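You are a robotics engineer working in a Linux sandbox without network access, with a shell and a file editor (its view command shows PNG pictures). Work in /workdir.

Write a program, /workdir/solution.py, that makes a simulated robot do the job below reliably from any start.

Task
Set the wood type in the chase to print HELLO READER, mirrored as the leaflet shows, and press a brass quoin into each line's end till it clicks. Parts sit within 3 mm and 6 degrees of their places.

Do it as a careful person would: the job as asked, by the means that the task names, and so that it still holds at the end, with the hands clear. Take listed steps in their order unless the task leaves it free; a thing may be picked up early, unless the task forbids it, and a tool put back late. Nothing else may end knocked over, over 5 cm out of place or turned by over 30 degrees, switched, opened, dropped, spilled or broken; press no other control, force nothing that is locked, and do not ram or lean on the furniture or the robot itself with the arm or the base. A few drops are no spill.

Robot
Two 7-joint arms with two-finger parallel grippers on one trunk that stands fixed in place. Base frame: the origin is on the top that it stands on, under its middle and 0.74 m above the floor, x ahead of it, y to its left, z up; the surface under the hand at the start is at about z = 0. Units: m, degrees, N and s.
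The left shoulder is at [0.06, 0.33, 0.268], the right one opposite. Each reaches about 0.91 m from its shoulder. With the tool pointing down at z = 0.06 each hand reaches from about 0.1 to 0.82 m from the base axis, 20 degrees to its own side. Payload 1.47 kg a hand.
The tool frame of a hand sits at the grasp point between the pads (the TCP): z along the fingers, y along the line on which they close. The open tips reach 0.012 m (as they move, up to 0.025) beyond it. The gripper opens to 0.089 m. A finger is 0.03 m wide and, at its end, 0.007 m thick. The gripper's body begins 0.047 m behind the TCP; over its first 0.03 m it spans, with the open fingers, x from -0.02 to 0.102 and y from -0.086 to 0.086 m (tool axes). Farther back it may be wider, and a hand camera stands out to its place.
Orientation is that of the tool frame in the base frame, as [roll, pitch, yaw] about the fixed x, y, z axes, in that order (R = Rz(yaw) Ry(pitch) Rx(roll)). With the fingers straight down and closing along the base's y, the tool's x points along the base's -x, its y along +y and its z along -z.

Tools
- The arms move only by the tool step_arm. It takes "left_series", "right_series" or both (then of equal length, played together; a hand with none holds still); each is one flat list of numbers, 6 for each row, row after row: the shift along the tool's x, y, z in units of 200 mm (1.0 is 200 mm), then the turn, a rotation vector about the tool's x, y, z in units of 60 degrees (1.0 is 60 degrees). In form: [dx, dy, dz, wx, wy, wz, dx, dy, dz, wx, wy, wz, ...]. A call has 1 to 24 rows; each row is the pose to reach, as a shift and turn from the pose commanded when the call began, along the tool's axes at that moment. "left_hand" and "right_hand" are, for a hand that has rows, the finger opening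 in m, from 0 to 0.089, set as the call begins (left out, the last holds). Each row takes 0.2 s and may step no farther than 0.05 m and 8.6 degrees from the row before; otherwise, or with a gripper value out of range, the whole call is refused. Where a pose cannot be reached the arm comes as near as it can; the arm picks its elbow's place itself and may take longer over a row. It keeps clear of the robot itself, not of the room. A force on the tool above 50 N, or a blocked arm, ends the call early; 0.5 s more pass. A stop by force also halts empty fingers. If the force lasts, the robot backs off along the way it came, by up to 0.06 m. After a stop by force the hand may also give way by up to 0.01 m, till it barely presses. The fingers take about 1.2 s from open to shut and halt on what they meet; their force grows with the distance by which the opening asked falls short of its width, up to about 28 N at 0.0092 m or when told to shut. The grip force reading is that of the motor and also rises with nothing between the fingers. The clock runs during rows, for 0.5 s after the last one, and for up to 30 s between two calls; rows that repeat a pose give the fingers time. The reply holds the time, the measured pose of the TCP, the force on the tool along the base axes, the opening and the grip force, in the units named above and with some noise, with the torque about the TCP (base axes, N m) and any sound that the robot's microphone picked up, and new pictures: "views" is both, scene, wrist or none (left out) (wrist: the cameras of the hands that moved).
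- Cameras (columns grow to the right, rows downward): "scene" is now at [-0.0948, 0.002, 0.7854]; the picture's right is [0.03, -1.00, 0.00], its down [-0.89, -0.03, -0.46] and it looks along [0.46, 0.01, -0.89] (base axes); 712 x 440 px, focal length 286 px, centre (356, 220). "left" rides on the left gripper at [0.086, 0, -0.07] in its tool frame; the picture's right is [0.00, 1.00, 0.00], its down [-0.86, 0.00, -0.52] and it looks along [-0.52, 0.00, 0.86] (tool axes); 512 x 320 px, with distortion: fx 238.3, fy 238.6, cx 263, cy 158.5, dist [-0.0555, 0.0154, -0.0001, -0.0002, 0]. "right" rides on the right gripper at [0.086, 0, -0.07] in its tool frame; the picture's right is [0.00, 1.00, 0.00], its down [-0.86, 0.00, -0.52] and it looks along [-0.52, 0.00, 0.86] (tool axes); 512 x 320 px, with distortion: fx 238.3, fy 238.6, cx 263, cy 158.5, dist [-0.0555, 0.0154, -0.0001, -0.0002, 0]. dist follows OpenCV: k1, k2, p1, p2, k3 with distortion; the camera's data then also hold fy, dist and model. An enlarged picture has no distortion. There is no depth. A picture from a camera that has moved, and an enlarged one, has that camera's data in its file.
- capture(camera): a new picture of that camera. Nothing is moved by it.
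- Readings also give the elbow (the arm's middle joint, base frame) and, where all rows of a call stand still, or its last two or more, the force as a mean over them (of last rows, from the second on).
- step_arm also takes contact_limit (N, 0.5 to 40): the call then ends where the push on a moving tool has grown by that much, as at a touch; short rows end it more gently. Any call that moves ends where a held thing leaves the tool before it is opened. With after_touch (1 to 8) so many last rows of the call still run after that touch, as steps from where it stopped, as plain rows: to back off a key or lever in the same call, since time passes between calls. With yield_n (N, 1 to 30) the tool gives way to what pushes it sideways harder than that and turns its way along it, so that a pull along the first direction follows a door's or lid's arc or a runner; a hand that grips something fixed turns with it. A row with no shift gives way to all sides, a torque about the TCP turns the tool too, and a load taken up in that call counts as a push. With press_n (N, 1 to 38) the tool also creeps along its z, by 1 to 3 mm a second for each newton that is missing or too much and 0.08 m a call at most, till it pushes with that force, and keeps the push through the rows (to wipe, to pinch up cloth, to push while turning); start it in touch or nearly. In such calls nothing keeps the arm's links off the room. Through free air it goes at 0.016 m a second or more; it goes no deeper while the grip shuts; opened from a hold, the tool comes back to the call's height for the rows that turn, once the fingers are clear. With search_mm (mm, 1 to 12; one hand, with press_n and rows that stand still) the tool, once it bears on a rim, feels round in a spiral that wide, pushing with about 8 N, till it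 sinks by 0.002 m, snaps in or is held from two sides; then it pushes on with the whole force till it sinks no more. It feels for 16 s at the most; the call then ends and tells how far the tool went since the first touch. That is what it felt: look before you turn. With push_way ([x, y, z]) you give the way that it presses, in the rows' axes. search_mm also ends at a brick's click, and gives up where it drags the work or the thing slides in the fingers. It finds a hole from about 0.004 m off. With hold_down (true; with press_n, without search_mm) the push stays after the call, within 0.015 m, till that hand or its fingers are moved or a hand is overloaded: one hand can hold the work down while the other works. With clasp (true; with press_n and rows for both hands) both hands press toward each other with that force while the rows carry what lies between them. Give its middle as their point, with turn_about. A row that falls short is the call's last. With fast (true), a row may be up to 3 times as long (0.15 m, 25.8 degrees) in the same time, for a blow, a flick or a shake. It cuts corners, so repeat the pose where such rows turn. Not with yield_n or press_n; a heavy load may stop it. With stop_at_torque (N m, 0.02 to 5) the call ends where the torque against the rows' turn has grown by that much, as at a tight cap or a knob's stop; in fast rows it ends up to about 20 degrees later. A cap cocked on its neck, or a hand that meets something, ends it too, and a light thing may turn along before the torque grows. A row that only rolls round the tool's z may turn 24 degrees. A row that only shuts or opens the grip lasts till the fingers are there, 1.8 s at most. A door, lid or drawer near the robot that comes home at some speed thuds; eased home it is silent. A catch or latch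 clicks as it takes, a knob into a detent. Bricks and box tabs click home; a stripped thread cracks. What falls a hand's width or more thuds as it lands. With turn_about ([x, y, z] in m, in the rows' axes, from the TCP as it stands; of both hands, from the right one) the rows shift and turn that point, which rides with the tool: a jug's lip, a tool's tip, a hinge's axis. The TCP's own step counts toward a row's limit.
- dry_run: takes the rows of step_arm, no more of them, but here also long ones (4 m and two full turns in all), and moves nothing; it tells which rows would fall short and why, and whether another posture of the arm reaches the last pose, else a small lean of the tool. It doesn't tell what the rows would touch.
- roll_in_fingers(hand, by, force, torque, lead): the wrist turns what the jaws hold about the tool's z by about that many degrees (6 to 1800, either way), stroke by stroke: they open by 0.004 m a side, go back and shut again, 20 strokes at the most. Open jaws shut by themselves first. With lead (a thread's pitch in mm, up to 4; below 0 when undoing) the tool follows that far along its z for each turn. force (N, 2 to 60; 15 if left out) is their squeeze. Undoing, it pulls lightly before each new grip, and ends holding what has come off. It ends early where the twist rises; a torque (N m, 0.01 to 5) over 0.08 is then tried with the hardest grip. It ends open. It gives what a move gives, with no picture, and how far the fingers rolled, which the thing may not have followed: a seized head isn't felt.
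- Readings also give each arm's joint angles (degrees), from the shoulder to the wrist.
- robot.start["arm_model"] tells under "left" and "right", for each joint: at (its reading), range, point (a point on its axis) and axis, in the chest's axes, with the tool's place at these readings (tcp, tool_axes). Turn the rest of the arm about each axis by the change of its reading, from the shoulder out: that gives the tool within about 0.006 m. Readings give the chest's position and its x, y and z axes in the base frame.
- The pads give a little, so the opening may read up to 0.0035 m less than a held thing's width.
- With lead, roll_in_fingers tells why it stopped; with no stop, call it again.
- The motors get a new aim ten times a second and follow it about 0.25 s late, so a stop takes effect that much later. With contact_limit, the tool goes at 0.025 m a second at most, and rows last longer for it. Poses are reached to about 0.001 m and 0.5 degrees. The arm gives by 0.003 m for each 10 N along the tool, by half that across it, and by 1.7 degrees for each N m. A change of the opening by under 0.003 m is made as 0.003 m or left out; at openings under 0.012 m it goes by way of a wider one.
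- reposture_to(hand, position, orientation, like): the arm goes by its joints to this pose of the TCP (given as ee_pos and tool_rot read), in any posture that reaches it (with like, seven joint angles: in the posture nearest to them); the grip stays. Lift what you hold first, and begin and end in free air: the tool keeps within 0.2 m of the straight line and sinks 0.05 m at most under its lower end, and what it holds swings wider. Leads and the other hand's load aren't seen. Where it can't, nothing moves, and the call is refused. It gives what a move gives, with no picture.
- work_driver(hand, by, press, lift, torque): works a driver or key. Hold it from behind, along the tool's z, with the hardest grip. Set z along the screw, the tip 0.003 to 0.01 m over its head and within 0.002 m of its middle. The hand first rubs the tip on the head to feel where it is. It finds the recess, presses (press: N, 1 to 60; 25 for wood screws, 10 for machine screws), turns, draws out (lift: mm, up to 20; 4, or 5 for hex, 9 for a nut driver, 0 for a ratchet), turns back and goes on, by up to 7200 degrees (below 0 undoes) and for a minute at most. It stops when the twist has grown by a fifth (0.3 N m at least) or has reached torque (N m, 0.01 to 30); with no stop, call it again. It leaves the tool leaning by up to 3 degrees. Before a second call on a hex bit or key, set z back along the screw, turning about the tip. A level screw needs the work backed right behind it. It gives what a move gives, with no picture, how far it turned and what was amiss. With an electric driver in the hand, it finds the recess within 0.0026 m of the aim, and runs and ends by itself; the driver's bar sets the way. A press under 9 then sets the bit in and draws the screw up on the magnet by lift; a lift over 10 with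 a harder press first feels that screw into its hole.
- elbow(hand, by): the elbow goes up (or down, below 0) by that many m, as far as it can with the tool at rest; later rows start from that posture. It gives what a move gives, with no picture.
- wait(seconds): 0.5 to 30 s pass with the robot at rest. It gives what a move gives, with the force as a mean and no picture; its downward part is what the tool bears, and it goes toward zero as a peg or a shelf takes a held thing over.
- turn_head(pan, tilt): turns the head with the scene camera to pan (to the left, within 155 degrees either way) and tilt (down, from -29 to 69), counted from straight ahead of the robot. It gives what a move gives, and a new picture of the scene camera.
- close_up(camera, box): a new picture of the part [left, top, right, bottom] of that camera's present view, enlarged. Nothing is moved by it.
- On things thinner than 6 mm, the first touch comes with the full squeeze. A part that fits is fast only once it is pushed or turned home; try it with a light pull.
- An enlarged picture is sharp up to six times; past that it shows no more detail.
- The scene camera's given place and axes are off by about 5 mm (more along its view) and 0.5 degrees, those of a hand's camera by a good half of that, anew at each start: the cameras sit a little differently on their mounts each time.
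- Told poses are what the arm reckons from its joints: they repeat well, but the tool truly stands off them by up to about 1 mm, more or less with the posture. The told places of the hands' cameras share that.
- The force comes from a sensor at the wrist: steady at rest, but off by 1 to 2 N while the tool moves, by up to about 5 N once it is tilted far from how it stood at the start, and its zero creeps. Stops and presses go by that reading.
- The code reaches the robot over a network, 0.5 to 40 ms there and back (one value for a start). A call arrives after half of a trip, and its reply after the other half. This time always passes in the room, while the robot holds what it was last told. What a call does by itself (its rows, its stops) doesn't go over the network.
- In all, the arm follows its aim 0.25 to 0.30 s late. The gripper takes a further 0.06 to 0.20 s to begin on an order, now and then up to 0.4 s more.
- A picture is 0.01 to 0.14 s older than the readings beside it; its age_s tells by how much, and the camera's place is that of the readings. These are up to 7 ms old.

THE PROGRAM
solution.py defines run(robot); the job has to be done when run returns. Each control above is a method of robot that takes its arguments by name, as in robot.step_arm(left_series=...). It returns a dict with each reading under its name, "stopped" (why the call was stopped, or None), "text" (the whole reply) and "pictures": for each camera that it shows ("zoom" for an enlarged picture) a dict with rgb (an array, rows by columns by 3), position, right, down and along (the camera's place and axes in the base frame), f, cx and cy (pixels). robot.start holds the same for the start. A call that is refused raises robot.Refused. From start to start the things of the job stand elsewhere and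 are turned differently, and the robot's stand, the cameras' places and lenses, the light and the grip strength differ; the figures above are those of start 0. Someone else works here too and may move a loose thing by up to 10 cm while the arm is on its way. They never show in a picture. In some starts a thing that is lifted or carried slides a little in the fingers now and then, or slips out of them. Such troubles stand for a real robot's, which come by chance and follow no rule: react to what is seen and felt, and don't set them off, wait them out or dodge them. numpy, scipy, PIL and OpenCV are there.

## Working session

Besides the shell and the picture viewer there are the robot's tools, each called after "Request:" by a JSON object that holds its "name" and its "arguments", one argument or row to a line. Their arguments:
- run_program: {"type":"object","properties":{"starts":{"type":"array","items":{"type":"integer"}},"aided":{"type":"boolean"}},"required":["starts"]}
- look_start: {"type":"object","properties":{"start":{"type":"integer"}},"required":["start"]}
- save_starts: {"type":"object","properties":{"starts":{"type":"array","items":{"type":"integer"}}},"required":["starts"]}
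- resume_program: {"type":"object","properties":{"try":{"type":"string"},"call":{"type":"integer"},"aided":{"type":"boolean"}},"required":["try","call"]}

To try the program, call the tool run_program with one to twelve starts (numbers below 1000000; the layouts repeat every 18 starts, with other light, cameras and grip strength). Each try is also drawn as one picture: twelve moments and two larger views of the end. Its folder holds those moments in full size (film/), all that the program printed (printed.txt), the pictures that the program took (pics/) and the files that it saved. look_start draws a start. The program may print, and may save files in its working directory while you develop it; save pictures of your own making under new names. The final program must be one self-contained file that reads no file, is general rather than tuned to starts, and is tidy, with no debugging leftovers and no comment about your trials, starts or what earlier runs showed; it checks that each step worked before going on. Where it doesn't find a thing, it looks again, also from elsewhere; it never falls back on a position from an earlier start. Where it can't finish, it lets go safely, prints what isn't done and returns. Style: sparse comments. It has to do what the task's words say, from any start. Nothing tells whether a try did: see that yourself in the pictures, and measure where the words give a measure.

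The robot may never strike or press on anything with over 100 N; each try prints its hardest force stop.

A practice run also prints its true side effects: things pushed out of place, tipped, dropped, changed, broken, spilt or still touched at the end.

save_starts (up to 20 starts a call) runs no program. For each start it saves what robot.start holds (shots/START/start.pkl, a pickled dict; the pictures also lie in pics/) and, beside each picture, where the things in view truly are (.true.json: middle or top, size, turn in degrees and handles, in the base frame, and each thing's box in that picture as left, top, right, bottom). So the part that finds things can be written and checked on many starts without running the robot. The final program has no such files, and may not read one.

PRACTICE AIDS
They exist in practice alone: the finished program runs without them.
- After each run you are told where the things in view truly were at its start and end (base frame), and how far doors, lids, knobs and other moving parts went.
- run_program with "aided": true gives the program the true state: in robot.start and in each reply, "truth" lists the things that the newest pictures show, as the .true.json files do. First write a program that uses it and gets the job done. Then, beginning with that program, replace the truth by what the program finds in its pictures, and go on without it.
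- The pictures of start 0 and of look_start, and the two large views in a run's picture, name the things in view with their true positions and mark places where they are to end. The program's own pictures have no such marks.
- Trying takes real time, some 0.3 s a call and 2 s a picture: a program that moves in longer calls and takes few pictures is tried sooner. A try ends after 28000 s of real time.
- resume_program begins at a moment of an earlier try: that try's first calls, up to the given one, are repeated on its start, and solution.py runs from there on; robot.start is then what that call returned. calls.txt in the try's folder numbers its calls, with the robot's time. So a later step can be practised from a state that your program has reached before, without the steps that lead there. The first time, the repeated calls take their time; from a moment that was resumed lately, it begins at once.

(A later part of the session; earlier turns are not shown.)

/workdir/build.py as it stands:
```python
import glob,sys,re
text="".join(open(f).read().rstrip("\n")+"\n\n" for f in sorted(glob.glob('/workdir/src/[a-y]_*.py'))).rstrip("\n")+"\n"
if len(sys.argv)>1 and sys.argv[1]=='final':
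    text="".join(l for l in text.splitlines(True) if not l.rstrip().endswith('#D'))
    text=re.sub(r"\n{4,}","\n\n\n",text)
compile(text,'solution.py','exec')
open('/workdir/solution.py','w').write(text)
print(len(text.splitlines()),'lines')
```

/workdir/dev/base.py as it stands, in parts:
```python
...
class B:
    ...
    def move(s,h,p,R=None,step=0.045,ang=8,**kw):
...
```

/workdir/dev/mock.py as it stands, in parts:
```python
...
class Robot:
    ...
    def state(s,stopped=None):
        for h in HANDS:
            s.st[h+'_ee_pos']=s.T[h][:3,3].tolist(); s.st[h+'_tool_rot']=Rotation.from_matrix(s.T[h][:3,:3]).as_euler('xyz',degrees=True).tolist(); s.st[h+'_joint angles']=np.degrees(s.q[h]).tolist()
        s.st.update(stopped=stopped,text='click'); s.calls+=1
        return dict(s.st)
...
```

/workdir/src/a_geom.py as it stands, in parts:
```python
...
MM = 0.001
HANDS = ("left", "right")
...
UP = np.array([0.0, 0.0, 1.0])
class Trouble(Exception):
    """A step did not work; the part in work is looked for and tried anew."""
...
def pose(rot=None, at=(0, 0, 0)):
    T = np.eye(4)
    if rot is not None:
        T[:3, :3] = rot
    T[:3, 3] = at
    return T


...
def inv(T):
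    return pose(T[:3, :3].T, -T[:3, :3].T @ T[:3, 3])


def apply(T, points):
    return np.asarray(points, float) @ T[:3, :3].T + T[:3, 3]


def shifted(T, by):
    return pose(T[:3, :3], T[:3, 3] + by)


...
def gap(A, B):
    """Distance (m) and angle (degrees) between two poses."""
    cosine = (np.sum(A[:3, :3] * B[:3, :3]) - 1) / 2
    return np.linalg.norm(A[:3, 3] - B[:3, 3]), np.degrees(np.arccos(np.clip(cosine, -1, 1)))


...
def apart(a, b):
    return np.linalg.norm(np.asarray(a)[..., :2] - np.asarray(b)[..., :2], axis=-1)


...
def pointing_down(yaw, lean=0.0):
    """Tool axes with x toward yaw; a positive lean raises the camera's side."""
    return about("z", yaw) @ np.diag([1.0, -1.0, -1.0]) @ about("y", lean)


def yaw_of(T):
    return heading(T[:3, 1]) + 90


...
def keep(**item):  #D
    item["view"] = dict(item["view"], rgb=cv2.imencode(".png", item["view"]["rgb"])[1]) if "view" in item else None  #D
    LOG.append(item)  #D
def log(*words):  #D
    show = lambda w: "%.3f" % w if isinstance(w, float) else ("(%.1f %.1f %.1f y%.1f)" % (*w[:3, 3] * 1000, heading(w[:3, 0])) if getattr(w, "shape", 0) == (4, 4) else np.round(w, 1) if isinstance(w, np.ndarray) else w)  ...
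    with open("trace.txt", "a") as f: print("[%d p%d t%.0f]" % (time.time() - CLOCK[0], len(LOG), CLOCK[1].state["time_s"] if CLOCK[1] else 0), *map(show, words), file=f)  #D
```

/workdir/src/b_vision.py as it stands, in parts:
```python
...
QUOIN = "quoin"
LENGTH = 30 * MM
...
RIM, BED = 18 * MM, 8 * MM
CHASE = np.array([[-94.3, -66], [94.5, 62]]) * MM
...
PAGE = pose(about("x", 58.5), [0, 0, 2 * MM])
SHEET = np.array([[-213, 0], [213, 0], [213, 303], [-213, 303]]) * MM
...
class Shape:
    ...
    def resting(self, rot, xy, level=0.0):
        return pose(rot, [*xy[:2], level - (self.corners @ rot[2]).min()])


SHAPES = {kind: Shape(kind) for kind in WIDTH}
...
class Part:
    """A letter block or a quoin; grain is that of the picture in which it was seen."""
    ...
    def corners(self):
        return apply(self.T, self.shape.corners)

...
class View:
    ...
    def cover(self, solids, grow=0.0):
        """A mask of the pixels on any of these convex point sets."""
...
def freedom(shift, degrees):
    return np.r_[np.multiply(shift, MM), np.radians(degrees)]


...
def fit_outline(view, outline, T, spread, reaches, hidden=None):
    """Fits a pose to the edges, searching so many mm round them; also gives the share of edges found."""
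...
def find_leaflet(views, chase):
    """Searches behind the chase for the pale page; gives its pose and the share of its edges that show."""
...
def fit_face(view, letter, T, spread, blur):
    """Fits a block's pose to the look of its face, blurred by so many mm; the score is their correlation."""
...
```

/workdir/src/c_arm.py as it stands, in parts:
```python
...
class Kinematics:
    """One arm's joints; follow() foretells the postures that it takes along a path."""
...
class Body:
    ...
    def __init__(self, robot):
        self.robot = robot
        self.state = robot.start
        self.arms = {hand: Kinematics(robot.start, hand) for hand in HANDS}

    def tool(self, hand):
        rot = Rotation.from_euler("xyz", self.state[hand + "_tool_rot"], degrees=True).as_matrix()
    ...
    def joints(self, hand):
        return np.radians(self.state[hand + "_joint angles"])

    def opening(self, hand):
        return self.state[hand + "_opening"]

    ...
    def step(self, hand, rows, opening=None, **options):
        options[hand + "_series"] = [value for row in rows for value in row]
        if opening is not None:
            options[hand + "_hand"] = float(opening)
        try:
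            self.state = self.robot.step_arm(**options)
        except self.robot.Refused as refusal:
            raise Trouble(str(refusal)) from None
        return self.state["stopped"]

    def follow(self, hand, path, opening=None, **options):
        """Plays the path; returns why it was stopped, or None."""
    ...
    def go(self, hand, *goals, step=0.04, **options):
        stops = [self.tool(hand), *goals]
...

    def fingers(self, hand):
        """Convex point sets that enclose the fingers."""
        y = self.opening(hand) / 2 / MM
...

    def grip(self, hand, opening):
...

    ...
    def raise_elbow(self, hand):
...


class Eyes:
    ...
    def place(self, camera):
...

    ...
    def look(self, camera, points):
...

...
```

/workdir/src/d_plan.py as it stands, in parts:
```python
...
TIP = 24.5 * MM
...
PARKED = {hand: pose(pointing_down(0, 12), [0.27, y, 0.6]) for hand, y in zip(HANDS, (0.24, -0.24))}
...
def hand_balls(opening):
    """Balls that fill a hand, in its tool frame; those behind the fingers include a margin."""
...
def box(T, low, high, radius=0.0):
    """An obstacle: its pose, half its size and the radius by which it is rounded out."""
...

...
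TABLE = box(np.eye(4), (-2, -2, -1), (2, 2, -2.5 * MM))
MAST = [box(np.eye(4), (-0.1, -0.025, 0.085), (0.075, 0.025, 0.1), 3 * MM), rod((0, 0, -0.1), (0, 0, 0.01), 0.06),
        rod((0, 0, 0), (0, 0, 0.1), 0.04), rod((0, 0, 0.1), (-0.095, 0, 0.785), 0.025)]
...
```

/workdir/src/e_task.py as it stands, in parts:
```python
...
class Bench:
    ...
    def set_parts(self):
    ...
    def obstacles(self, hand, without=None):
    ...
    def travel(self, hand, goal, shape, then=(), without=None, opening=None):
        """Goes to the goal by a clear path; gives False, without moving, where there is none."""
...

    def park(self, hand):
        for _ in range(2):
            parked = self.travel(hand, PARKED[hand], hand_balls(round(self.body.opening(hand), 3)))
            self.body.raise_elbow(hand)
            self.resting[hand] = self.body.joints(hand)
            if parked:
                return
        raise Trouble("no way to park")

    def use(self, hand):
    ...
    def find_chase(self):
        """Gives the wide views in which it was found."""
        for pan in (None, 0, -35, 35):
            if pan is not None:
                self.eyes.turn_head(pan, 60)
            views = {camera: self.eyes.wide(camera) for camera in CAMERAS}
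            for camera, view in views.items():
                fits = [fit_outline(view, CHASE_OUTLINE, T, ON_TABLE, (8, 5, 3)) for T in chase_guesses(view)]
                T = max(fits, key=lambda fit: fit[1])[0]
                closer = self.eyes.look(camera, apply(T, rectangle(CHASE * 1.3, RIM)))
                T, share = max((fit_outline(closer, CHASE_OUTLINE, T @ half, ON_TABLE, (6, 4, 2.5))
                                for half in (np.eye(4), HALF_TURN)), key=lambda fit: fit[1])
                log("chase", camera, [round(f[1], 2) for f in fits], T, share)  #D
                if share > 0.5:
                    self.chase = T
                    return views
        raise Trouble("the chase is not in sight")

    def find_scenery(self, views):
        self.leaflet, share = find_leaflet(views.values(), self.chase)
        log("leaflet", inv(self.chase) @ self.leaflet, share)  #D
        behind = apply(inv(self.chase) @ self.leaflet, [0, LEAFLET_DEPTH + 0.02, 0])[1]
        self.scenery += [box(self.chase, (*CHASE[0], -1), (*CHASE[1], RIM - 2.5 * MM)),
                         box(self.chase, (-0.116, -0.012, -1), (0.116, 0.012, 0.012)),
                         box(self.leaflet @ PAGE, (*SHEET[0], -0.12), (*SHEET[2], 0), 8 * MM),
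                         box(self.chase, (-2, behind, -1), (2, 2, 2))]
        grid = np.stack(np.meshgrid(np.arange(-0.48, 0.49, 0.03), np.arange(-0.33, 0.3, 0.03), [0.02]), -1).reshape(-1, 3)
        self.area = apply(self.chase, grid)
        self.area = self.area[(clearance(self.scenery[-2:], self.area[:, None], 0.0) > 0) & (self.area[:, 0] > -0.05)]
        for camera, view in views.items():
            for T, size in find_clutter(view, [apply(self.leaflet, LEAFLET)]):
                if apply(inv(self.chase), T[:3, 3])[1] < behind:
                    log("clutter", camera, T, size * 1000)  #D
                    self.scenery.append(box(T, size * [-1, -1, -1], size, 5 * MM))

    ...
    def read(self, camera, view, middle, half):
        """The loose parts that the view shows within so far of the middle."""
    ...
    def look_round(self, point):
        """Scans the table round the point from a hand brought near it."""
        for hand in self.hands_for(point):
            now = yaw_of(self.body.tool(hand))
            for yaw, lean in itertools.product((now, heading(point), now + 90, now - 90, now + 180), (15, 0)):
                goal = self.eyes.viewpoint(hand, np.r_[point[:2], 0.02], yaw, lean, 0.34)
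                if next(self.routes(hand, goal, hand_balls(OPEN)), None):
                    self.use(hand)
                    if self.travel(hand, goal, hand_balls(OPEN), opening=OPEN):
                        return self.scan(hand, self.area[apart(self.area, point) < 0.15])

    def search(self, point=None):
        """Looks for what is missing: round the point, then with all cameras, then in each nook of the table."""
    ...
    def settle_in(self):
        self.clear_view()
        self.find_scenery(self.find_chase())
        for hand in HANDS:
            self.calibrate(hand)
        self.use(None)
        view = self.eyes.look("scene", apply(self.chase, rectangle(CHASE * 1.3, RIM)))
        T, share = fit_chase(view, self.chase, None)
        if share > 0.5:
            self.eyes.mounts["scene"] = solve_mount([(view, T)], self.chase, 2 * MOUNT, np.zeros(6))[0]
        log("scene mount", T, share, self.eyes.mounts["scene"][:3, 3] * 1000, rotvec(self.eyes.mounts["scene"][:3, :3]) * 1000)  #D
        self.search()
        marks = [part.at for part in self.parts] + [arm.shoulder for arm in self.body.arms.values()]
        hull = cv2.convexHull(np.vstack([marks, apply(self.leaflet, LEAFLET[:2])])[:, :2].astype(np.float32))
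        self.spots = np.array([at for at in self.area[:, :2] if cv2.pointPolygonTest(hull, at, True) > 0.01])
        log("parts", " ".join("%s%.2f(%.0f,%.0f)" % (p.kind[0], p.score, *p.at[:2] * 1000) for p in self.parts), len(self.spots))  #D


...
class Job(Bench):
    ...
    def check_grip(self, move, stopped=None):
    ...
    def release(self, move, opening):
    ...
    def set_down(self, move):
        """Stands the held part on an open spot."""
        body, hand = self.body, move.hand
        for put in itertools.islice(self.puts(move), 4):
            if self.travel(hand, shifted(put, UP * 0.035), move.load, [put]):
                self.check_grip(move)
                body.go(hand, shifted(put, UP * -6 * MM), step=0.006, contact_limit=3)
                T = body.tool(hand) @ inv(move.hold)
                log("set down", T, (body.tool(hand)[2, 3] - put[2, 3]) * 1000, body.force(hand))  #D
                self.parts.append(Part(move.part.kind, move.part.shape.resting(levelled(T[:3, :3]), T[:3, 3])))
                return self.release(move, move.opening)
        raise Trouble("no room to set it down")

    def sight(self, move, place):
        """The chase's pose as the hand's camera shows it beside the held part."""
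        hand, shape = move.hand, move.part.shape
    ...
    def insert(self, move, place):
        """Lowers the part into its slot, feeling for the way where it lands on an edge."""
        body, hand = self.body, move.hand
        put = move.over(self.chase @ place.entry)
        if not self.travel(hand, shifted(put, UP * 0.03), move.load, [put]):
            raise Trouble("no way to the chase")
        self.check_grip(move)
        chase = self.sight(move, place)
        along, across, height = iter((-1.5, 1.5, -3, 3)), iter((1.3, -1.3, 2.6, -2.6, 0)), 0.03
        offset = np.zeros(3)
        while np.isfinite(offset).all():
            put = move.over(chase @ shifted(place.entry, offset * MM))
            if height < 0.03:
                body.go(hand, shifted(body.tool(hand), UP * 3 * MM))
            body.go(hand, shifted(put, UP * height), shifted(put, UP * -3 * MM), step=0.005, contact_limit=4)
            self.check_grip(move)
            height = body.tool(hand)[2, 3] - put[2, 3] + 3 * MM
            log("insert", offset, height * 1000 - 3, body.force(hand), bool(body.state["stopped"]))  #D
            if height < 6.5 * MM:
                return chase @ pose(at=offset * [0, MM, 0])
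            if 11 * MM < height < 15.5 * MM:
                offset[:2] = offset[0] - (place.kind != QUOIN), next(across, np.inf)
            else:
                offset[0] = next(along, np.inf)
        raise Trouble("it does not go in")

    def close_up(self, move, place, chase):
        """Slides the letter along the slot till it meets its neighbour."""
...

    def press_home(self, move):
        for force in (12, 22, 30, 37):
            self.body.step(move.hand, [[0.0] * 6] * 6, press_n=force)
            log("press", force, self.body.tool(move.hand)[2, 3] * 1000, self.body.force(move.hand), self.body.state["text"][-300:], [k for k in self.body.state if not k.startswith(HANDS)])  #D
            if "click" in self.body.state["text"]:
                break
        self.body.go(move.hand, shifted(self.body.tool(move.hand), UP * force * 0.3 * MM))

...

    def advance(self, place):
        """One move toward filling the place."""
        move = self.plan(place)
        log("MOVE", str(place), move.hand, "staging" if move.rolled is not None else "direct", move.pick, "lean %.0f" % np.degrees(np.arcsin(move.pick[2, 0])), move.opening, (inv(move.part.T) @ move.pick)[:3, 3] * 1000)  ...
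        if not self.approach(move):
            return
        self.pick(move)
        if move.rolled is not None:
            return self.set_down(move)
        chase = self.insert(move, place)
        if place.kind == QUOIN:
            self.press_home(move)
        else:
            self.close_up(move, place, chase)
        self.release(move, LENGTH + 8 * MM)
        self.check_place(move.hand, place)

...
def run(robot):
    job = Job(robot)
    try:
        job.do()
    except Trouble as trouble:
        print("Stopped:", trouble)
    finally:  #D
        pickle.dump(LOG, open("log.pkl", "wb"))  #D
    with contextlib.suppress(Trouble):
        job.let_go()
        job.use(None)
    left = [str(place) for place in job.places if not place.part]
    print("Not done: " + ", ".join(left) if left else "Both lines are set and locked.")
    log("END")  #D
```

```bash
cd /workdir; cut -c1-180 runs/013_start0/trace.txt | grep -v "travel\|scan\|calibration view" | sed -n '151,300p' | grep "^\["; cat runs/013_start0/printed.txt | head -40; cat dev/truths.py; cat shots/0/*scene*.true.json 2>/dev/null | head -c 1500; ls shots/0 shots/0/pics
```

```text
[433 p68 t356] MOVE the D of READER left direct (177.2 92.9 36.5 y46.4) lean 0 0.042 [-5.3 -0.  25. ]
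[435 p69 t359] hover D0.970(178.1,98.8,11.5)
[435 p69 t359]   off 3.432 0.124 12.000
[439 p69 t363] grip 30.000 25.200 [-0.3  0.1  0.6]
[449 p70 t369] held [0.4 0.8 0. ] 0.572 0.740
[449 p70 t369] slot [-1.3 -0.1 -0. ] 0.904 -0.896
[452 p70 t372] insert [0. 0. 0.] 4.000 [-0.6  0.5  1.6] True
[455 p70 t374] insert [-1.5  0.   0. ] 4.100 [-0.8  0.3  1. ] True
[458 p70 t376] insert [1.5 0.  0. ] 4.000 [-0.3  0.9  1.1] True
[461 p70 t378] insert [-3.  0.  0.] 4.000 [-0.3 -0.6  0.7] True
[463 p70 t380] insert [3. 0. 0.] 5.100 [-0.5  3.2  0.7] True
[463 p70 t380] TROUBLE it does not go in
[473 p70 t388] set down (193.1 11.7 15.4 y16.4) 3.900 [-0.3 -0.4  0.7]
[476 p70 t391] MOVE the D of READER left direct (188.0 10.2 36.5 y16.4) lean -0 0.042 [-5.3 -0.  25. ]
[477 p71 t392] hover D0.963(194.0,11.4,11.5)
[477 p71 t392]   off 0.929 0.030 12.000
[481 p71 t396] grip 30.000 24.500 [-0.4 -0.1  0.5]
[490 p72 t402] held [-0.7  0.7  0. ] 1.032 0.699
[490 p72 t402] slot [-0.1 -0.3 -0.2] 0.915 -0.940
[493 p72 t404] insert [0. 0. 0.] 0.700 [-0.5  0.4  1.1] True
[495 p72 t405] slide [-1.2 -0.6  1. ] [-0.2  2.5  0.1] False
[498 p73 t408] placed the D of READER (-1.4 -0.7 0.0 y-0.2) 0.934
[498 p73 t408] MOVE the E of READER left direct (355.6 -250.9 36.5 y-82.4) lean 0 0.042 [-7.5  0.  25. ]
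[501 p74 t410] hover E0.954(353.7,-244.5,11.5)
[501 p74 t410]   off 1.322 0.354 12.000
[504 p74 t415] grip 30.000 25.300 [-0.4  0.4  0.1]
[515 p75 t422] held [1.  0.8 0. ] 5.505 0.652
[515 p75 t422] slot [ 0.  -0.5 -0.4] 0.937 -1.287
[518 p75 t425] insert [0. 0. 0.] 0.400 [ 0.2 -0.2  0.6] True
[520 p75 t426] slide [-1.4  0.   0.7] [0.2 3.4 0.3] False
[523 p76 t429] placed the E of READER (-0.3 -1.1 0.0 y0.2) 0.980
[524 p76 t429] MOVE the R of READER right staging (347.9 -308.4 30.5 y31.6) lean 0 0.036 [-0. 12. 19.]
[532 p77 t438] hover R0.929(355.7,-302.5,11.5)
[532 p77 t438]   off 2.472 0.309 -0.775
[532 p77 t438] MOVE the R of READER right staging (348.9 -306.8 30.5 y31.9) lean 0 0.036 [ 0.  8. 19.]
[534 p78 t440] hover R0.934(355.1,-302.3,11.5)
[534 p78 t440]   off 0.674 0.023 2.132
[539 p78 t444] grip 23.500 24.500 [0.3 0.1 0.2]
[543 p78 t447] TROUBLE stopped on the way: stopped in row 8 (right hand): the held thing left the tool; the commanded pose is now the measured one
[548 p79 t452] MOVE the R of READER right direct (267.3 -187.7 36.5 y4.3) lean 0 0.042 [-6.2  0.  25. ]
[550 p80 t454] hover R0.953(271.3,-187.0,11.5)
[550 p80 t454]   off 2.238 0.287 12.000
[554 p80 t458] grip 30.000 25.000 [0.1 0.2 0.2]
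[562 p81 t463] held [-2.2  1.3  0. ] 1.185 0.783
[562 p81 t463] slot [-0.9  0.1 -0. ] 0.878 -1.158
[565 p81 t466] insert [0. 0. 0.] -0.200 [0.4 0.4 0.7] True
[566 p81 t467] slide [0.  0.1 1.1] [0.1 0.9 0. ] False
[570 p82 t470] placed the R of READER (-1.5 0.0 0.0 y0.0) 0.936
[571 p82 t470] MOVE the quoin of READER right staging (431.4 71.8 30.5 y-81.8) lean -0 0.032 [-22.5   4.   -0. ]
[574 p83 t473] hover q0.860(432.8,69.0,8.0)
[574 p83 t473]   off 1.438 0.043 7.000
[579 p83 t477] grip 20.000 26.300 [0.2 0.  0.2]
[587 p83 t483] set down (342.9 164.7 7.8 y98.2) -0.200 [0.3 0.  0.6]
[592 p83 t486] MOVE the quoin of READER right staging (355.1 166.4 29.7 y8.2) lean -20 0.042 [-21.7   0.   12.4]
[597 p84 t491] hover q0.732(341.5,163.2,8.0)
[597 p84 t491]   off 1.987 0.143 3.345
[600 p84 t495] grip 30.000 25.300 [0.5 0.2 0.2]
[612 p84 t504] set down (432.2 135.0 10.1 y-22.0) -0.710 [ 1.1 -0.1  0.7]
[616 p84 t506] MOVE the quoin of READER left direct (422.9 138.7 37.5 y-22.0) lean 0 0.042 [-10.    0.   27.5]
[617 p84 t506] TROUBLE no way to park
[619 p84 t510] MOVE the quoin of READER right direct (422.9 138.7 37.5 y-22.0) lean 0 0.042 [-10.    0.   27.5]
[622 p85 t512] hover q0.784(431.5,135.2,10.0)
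[622 p85 t512]   off 0.694 0.207 7.674
[626 p85 t517] grip 30.000 25.300 [0.3 0.2 0.2]
[629 p85 t519] TROUBLE stopped on the way: stopped in row 5 (right hand): the held thing left the tool; the commanded pose is now the measured one
[633 p86 t522] MOVE the quoin of READER right direct (402.7 129.6 37.5 y-34.0) lean 0 0.042 [10.   0.  27.5]
[637 p87 t524] hover q0.741(411.1,125.6,10.0)
[637 p87 t524]   off 1.598 0.512 5.403
[639 p87 t528] TROUBLE the fingers met something
[640 p87 t529] MOVE the quoin of READER right direct (402.7 131.1 37.5 y-33.5) lean 0 0.042 [10.   0.  27.5]
[642 p88 t530] hover q0.795(411.2,125.0,10.0)
[642 p88 t530]   off 0.567 0.063 5.047
[644 p88 t534] TROUBLE the fingers met something
[646 p88 t535] MOVE the quoin of READER right direct (419.6 119.5 37.5 y-33.5) lean 0 0.042 [-10.    0.   27.5]
[648 p89 t536] hover q0.864(411.3,124.8,10.0)
[648 p89 t536]   off 0.240 0.254 12.000
[651 p89 t540] grip 30.000 26.600 [0.5 0.3 0. ]
[659 p90 t546] held [1.3 1.  0. ] 0.836 0.824
[659 p90 t546] slot [ 0.8 -0.4 -0.8] 0.800 -1.382
[662 p90 t549] insert [0. 0. 0.] 0.800 [0.2 0.3 1. ] True
[664 p90 t551] press 12 46.500 [-0.7 -1.5 11. ] t_joint angles: [4.8, 39.1, 60.6, 120.2, -46.9, 49.1, 4.0]
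[667 p90 t552] press 22 44.800 [-2.  -6.4 20.8] 5.1, 39.1, 60.2, 120.3, -47.2, 48.8, 4.2]
[671 p90 t554] press 30 43.000 [-2.6 -9.4 30. ] gles: [5.2, 39.4, 60.0, 120.3, -47.3, 48.5, 4.1]
[674 p90 t556] press 37 43.000 [ -3.8 -13.   37.3] gles: [5.2, 39.4, 59.9, 120.2, -47.3, 48.5, 4.0]
[679 p91 t560] placed the quoin of READER (-0.3 -0.4 0.0 y0.1) 0.627
[685 p91 t566] END
the quoin of HELLO: stopped on the way: stopped in row 7 (right hand): the held thing left the tool; the commanded pose is now the measured one
the D of READER: it does not go in
the R of READER: stopped on the way: stopped in row 8 (right hand): the held thing left the tool; the commanded pose is now the measured one
the quoin of READER: no way to park
the quoin of READER: stopped on the way: stopped in row 5 (right hand): the held thing left the tool; the commanded pose is now the measured one
the quoin of READER: the fingers met something
the quoin of READER: the fingers met something
Both lines are set and locked.
import json,glob,numpy as np
def truth(s):
    th={}
    for f in glob.glob(f'/workdir/shots/{s}/pics/*.true.json'):
        for t in json.load(open(f))['things']:
            th[(t['name'],tuple(t['centre']))]=t
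    return list(th.values())
shots/0:
pics
start.pkl

shots/0/pics:
000_left.json
000_left.png
000_left.true.json
000_right.json
000_right.png
000_right.true.json
000_scene.json
000_scene.png
000_scene.true.json
```

View /workdir/runs/013_start0/film.png

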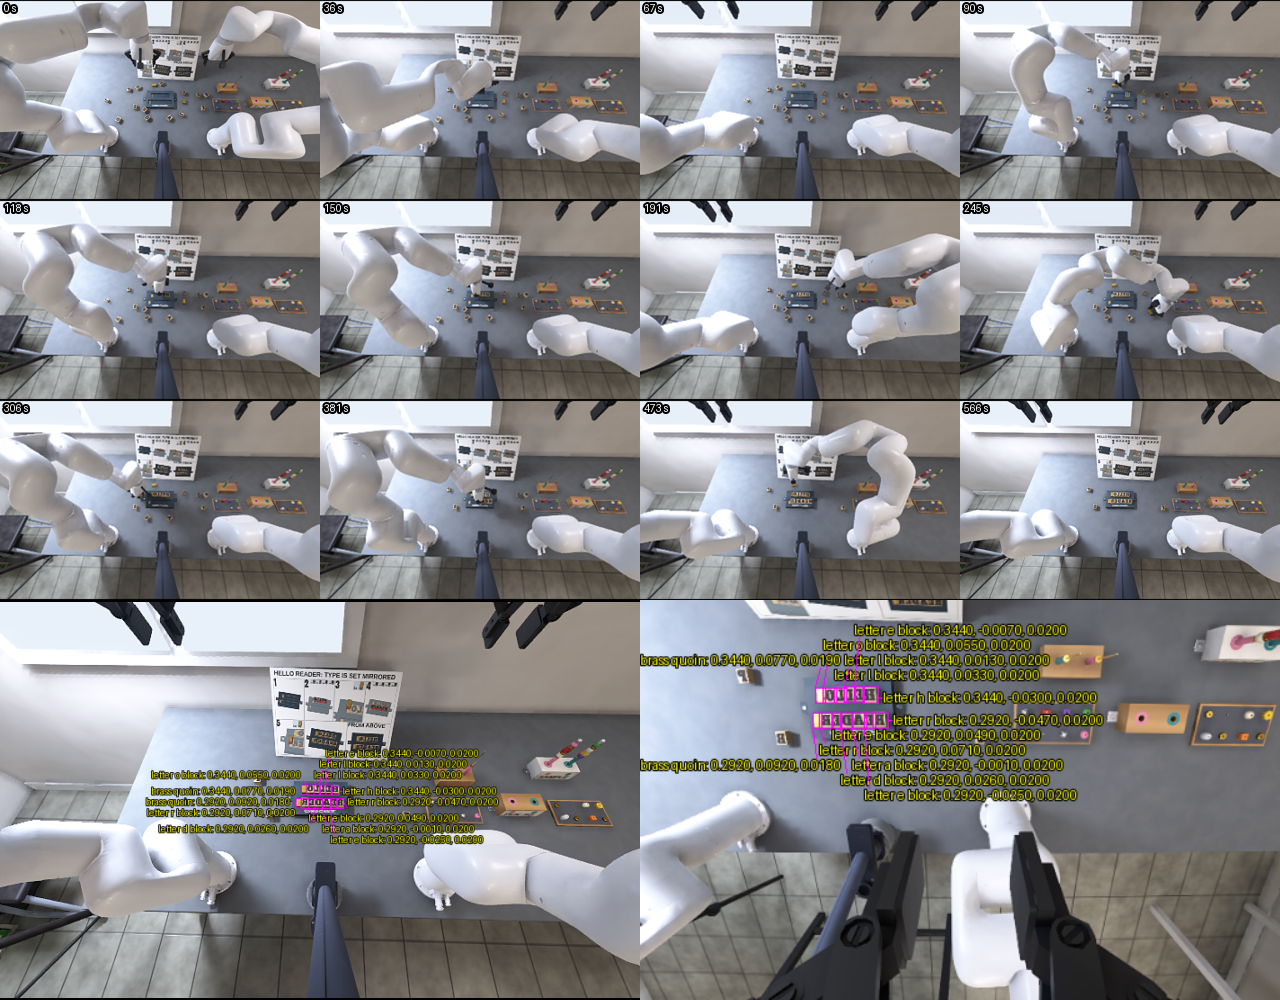

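```bash
cd /workdir; cp -r src /tmp/src_013; python - <<'EOF'
import re
def sub(path, old, new, count=1):
    s=open(path).read(); assert s.count(old)>=1,(path,old); open(path,'w').write(s.replace(old,new,count))
E='src/e_task.py'; C='src/c_arm.py'
sub(C,'''        self.arms = {hand: Kinematics(robot.start, hand) for hand in HANDS}
''','''        self.arms = {hand: Kinematics(robot.start, hand) for hand in HANDS}
        self.clicked = False
''')
sub(C,'''            raise Trouble(str(refusal)) from None
''','''            raise Trouble(str(refusal)) from None
        self.clicked |= any(sound in str(self.state.get("heard")) for sound in ("click", "snap"))
        if "heard" in self.state: log("  heard", self.state["heard"])  #D
''')
sub(E,'''    def park(self, hand):
        for _ in range(2):
            parked = self.travel(hand, PARKED[hand], hand_balls(round(self.body.opening(hand), 3)))
            self.body.raise_elbow(hand)
            self.resting[hand] = self.body.joints(hand)
            if parked:
                return
        raise Trouble("no way to park")
''','''    def unfold(self, hand, shape):
        """Takes the hand to some high, upright pose on its way home."""
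        tool = self.body.tool(hand)
        keep(noway=(hand, self.body.joints(hand), tool, shape, self.obstacles(hand)), start={k: v for k, v in self.body.robot.start.items() if k != "pictures"}); log("NOWAY to park", hand)  #D
        for height, share, spin in itertools.product((0.3, 0.15), (0.5, 0), (0, 90, -90)):
            at = tool[:2, 3] + share * (PARKED[hand] - tool)[:2, 3]
            if self.travel(hand, pose(pointing_down(yaw_of(tool) + spin), [*at, max(height, tool[2, 3])]), shape):
                return

    def park(self, hand):
        shape = hand_balls(round(self.body.opening(hand), 3))
        for _ in range(3):
            parked = self.travel(hand, PARKED[hand], shape)
            if not parked:
                self.unfold(hand, shape)
            self.body.raise_elbow(hand)
            self.resting[hand] = self.body.joints(hand)
            if parked:
                return
        raise Trouble("no way to park")
''')
sub(E,'''        self.leaflet, share = find_leaflet(views.values(), self.chase)
''','''        for camera, view in views.items():
            view.camera = view.told @ self.eyes.mounts[camera]
        self.leaflet, share = find_leaflet(views.values(), self.chase)
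''')
sub(E,'''        self.scenery += [box(self.chase, (*CHASE[0], -1), (*CHASE[1], RIM - 2.5 * MM)),
                         box(self.chase, (-0.116, -0.012, -1), (0.116, 0.012, 0.012)),
                         box(self.leaflet @ PAGE, (*SHEET[0], -0.12), (*SHEET[2], 0), 8 * MM),
                         box(self.chase, (-2, behind, -1), (2, 2, 2))]
''','''        self.scenery = [TABLE, *MAST,
                        box(self.chase, (*CHASE[0], -1), (*CHASE[1], RIM - 2.5 * MM)),
                        box(self.chase, (-0.116, -0.012, -1), (0.116, 0.012, 0.012)),
                        box(self.leaflet @ PAGE, (*SHEET[0], -0.12), (*SHEET[2], 0), 8 * MM),
                        box(self.chase, (-2, behind, -1), (2, 2, 2))]
''')
sub(E,'''        self.find_scenery(self.find_chase())
''','''        views = self.find_chase()
        self.find_scenery(views)
''')
sub(E,'''        self.search()
        marks''','''        self.find_scenery(views)
        self.search()
        marks''')
sub(E,'apart(self.area, point) < 0.15]','apart(self.area, point) < 0.2]')
sub(E,'''                body.go(hand, shifted(put, UP * -6 * MM), step=0.006, contact_limit=3)
                T = body.tool(hand) @ inv(move.hold)
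''','''                body.go(hand, shifted(put, UP * -6 * MM), step=0.006, contact_limit=3)
                self.check_grip(move)
                if body.tool(hand)[2, 3] - put[2, 3] > 11 * MM:
                    self.spots = self.spots[apart(self.spots, put[:3, 3]) > 0.07]
                    body.go(hand, shifted(put, UP * 0.035))
                    log("set down blocked")  #D
                    return self.set_down(move)
                T = body.tool(hand) @ inv(move.hold)
''')
sub(E,'iter((1.3, -1.3, 2.6, -2.6, 0))','iter((0.7, -0.7, 1.4, -1.4, 2.1, -2.1, 2.8, -2.8))')
sub(E,'''            if height < 6.5 * MM:
                return chase @ pose(at=offset * [0, MM, 0])
            if 11 * MM < height < 15.5 * MM:
                offset[:2] = offset[0] - (place.kind != QUOIN), next(across, np.inf)
''','''            if height < 10 * MM:
                return chase @ pose(at=offset * [0, MM, 0])
            if height < 18.5 * MM:
                offset[1] = next(across, np.inf)
''')
s=open(E).read()
a=s.index('    def press_home'); b=s.index('    def advance')
s=s[:a]+'''    def press_home(self, move, place, chase):
        """Lets go of the quoin and presses on its top with shut fingers till it clicks."""
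        body, hand = self.body, move.hand
        body.grip(hand, LENGTH + 8 * MM)
        self.held = None
        touch = pose(body.tool(hand)[:3, :3], apply(chase @ place.T, [-10 * MM, 0, 10 * MM + TIP]))
        body.go(hand, shifted(body.tool(hand), UP * 16 * MM), step=0.008)
        body.grip(hand, 0)
        body.go(hand, shifted(touch, UP * 7 * MM), shifted(touch, UP * -3 * MM), step=0.005, contact_limit=3)
        log("touch", (body.tool(hand)[2, 3] - touch[2, 3]) * 1000, body.force(hand), body.clicked)  #D
        for force in (12, 20, 28, 38, 38):
            body.step(hand, [[0.0] * 6] * 6, press_n=force)
            log("press", force, (body.tool(hand)[2, 3] - touch[2, 3]) * 1000, body.force(hand), body.clicked)  #D
            if body.clicked:
                break
        body.go(hand, shifted(touch, UP * 0.035), step=0.012, opening=0.06)

    def check_place(self, hand, place):
        """Looks at what has been put in; a part that does not sit right counts as loose again."""
        T = self.chase @ place.T
        view = self.eyes.look(hand, apply(T, corners((-0.04, -0.03, 0.01), (0.04, 0.03, 0.01))))
        if place.kind == QUOIN:
            hidden = view.cover([*self.body.fingers(hand), *(part.corners for part in self.set_parts())], MM)
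            seen = Part(QUOIN, *fit_outline(view, SHAPES[QUOIN].outline, T, freedom((3, 1, 0), (0, 0, 3)), (3, 2, 1.2, 0.8), hidden))
            sits = self.body.clicked
        else:
            seen = fit_face(view, place.kind, T, freedom((5, 2, 0), (0, 0, 5)), 1.0)
            seen = fit_face(view, place.kind, seen.T, freedom((5, 2, 0), (0, 0, 5)), 0.45)
            sits = seen.score > 0.85 and gap(seen.T, T)[0] < 3.5 * MM
        log("placed", str(place), inv(T) @ seen.T, seen.score, sits)  #D
        if not sits:
            self.parts.append(seen)
            raise Trouble("it does not sit right")
        place.part = Part(place.kind, T)

'''+s[b:]
s=s.replace('''        chase = self.insert(move, place)
        if place.kind == QUOIN:
            self.press_home(move)
        else:
            self.close_up(move, place, chase)
        self.release(move, LENGTH + 8 * MM)
''','''        self.body.clicked = False
        chase = self.insert(move, place)
        if place.kind == QUOIN:
            self.press_home(move, place, chase)
        else:
            self.close_up(move, place, chase)
            self.release(move, LENGTH + 8 * MM)
''')
s=s.replace('''        print("Stopped:", trouble)
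''','''        print("Stopped:", trouble)
        log("STOPPED", str(trouble))  #D
''')
open(E,'w').write(s)
EOF
python build.py; cd dev; sed -i "s/s.st.update(stopped=stopped,text='click')/s.st.update(stopped=stopped,text='click',heard='snap')/" mock.py; timeout 500 python plan_test.py 0 2
```

```text
1641 lines
0 l[90, 0, -90] r[-90, 0, 90] Hl El Ll Ll Or*-10 Or qr*0 qr*-20 (6s) qr Rr Er Ar Dr Er Rr*0 Rr qr*-20 qr | 20s calls 190 sim 382
2 l[135, 45, -45] r[-45, 45, 135] Hl Er Lr Lr Or qr*-20 qr Rr Er Ar Dr Er*0 Er Rl qr*-20 qr | 13s calls 173 sim 335
```

```bash
cd /workdir; python build.py; grep -n "def unfold\|def press_home\|clicked" solution.py; ls runs
```

```text
1641 lines
712:        self.clicked = False
744:        self.clicked |= any(sound in str(self.state.get("heard")) for sound in ("click", "snap"))
1139:    def unfold(self, hand, shape):
1539:    def press_home(self, move, place, chase):
1548:        log("touch", (body.tool(hand)[2, 3] - touch[2, 3]) * 1000, body.force(hand), body.clicked)  #D
1551:            log("press", force, (body.tool(hand)[2, 3] - touch[2, 3]) * 1000, body.force(hand), body.clicked)  #D
1552:            if body.clicked:
1563:            sits = self.body.clicked
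1583:        self.body.clicked = False
002_start1
003_start0
004_start0
005_start0
006_start0
007_start0
008_start0
009_start20
009_start21
009_start25
009_start30
010_start0
011_start0
012_start0
013_start0
```

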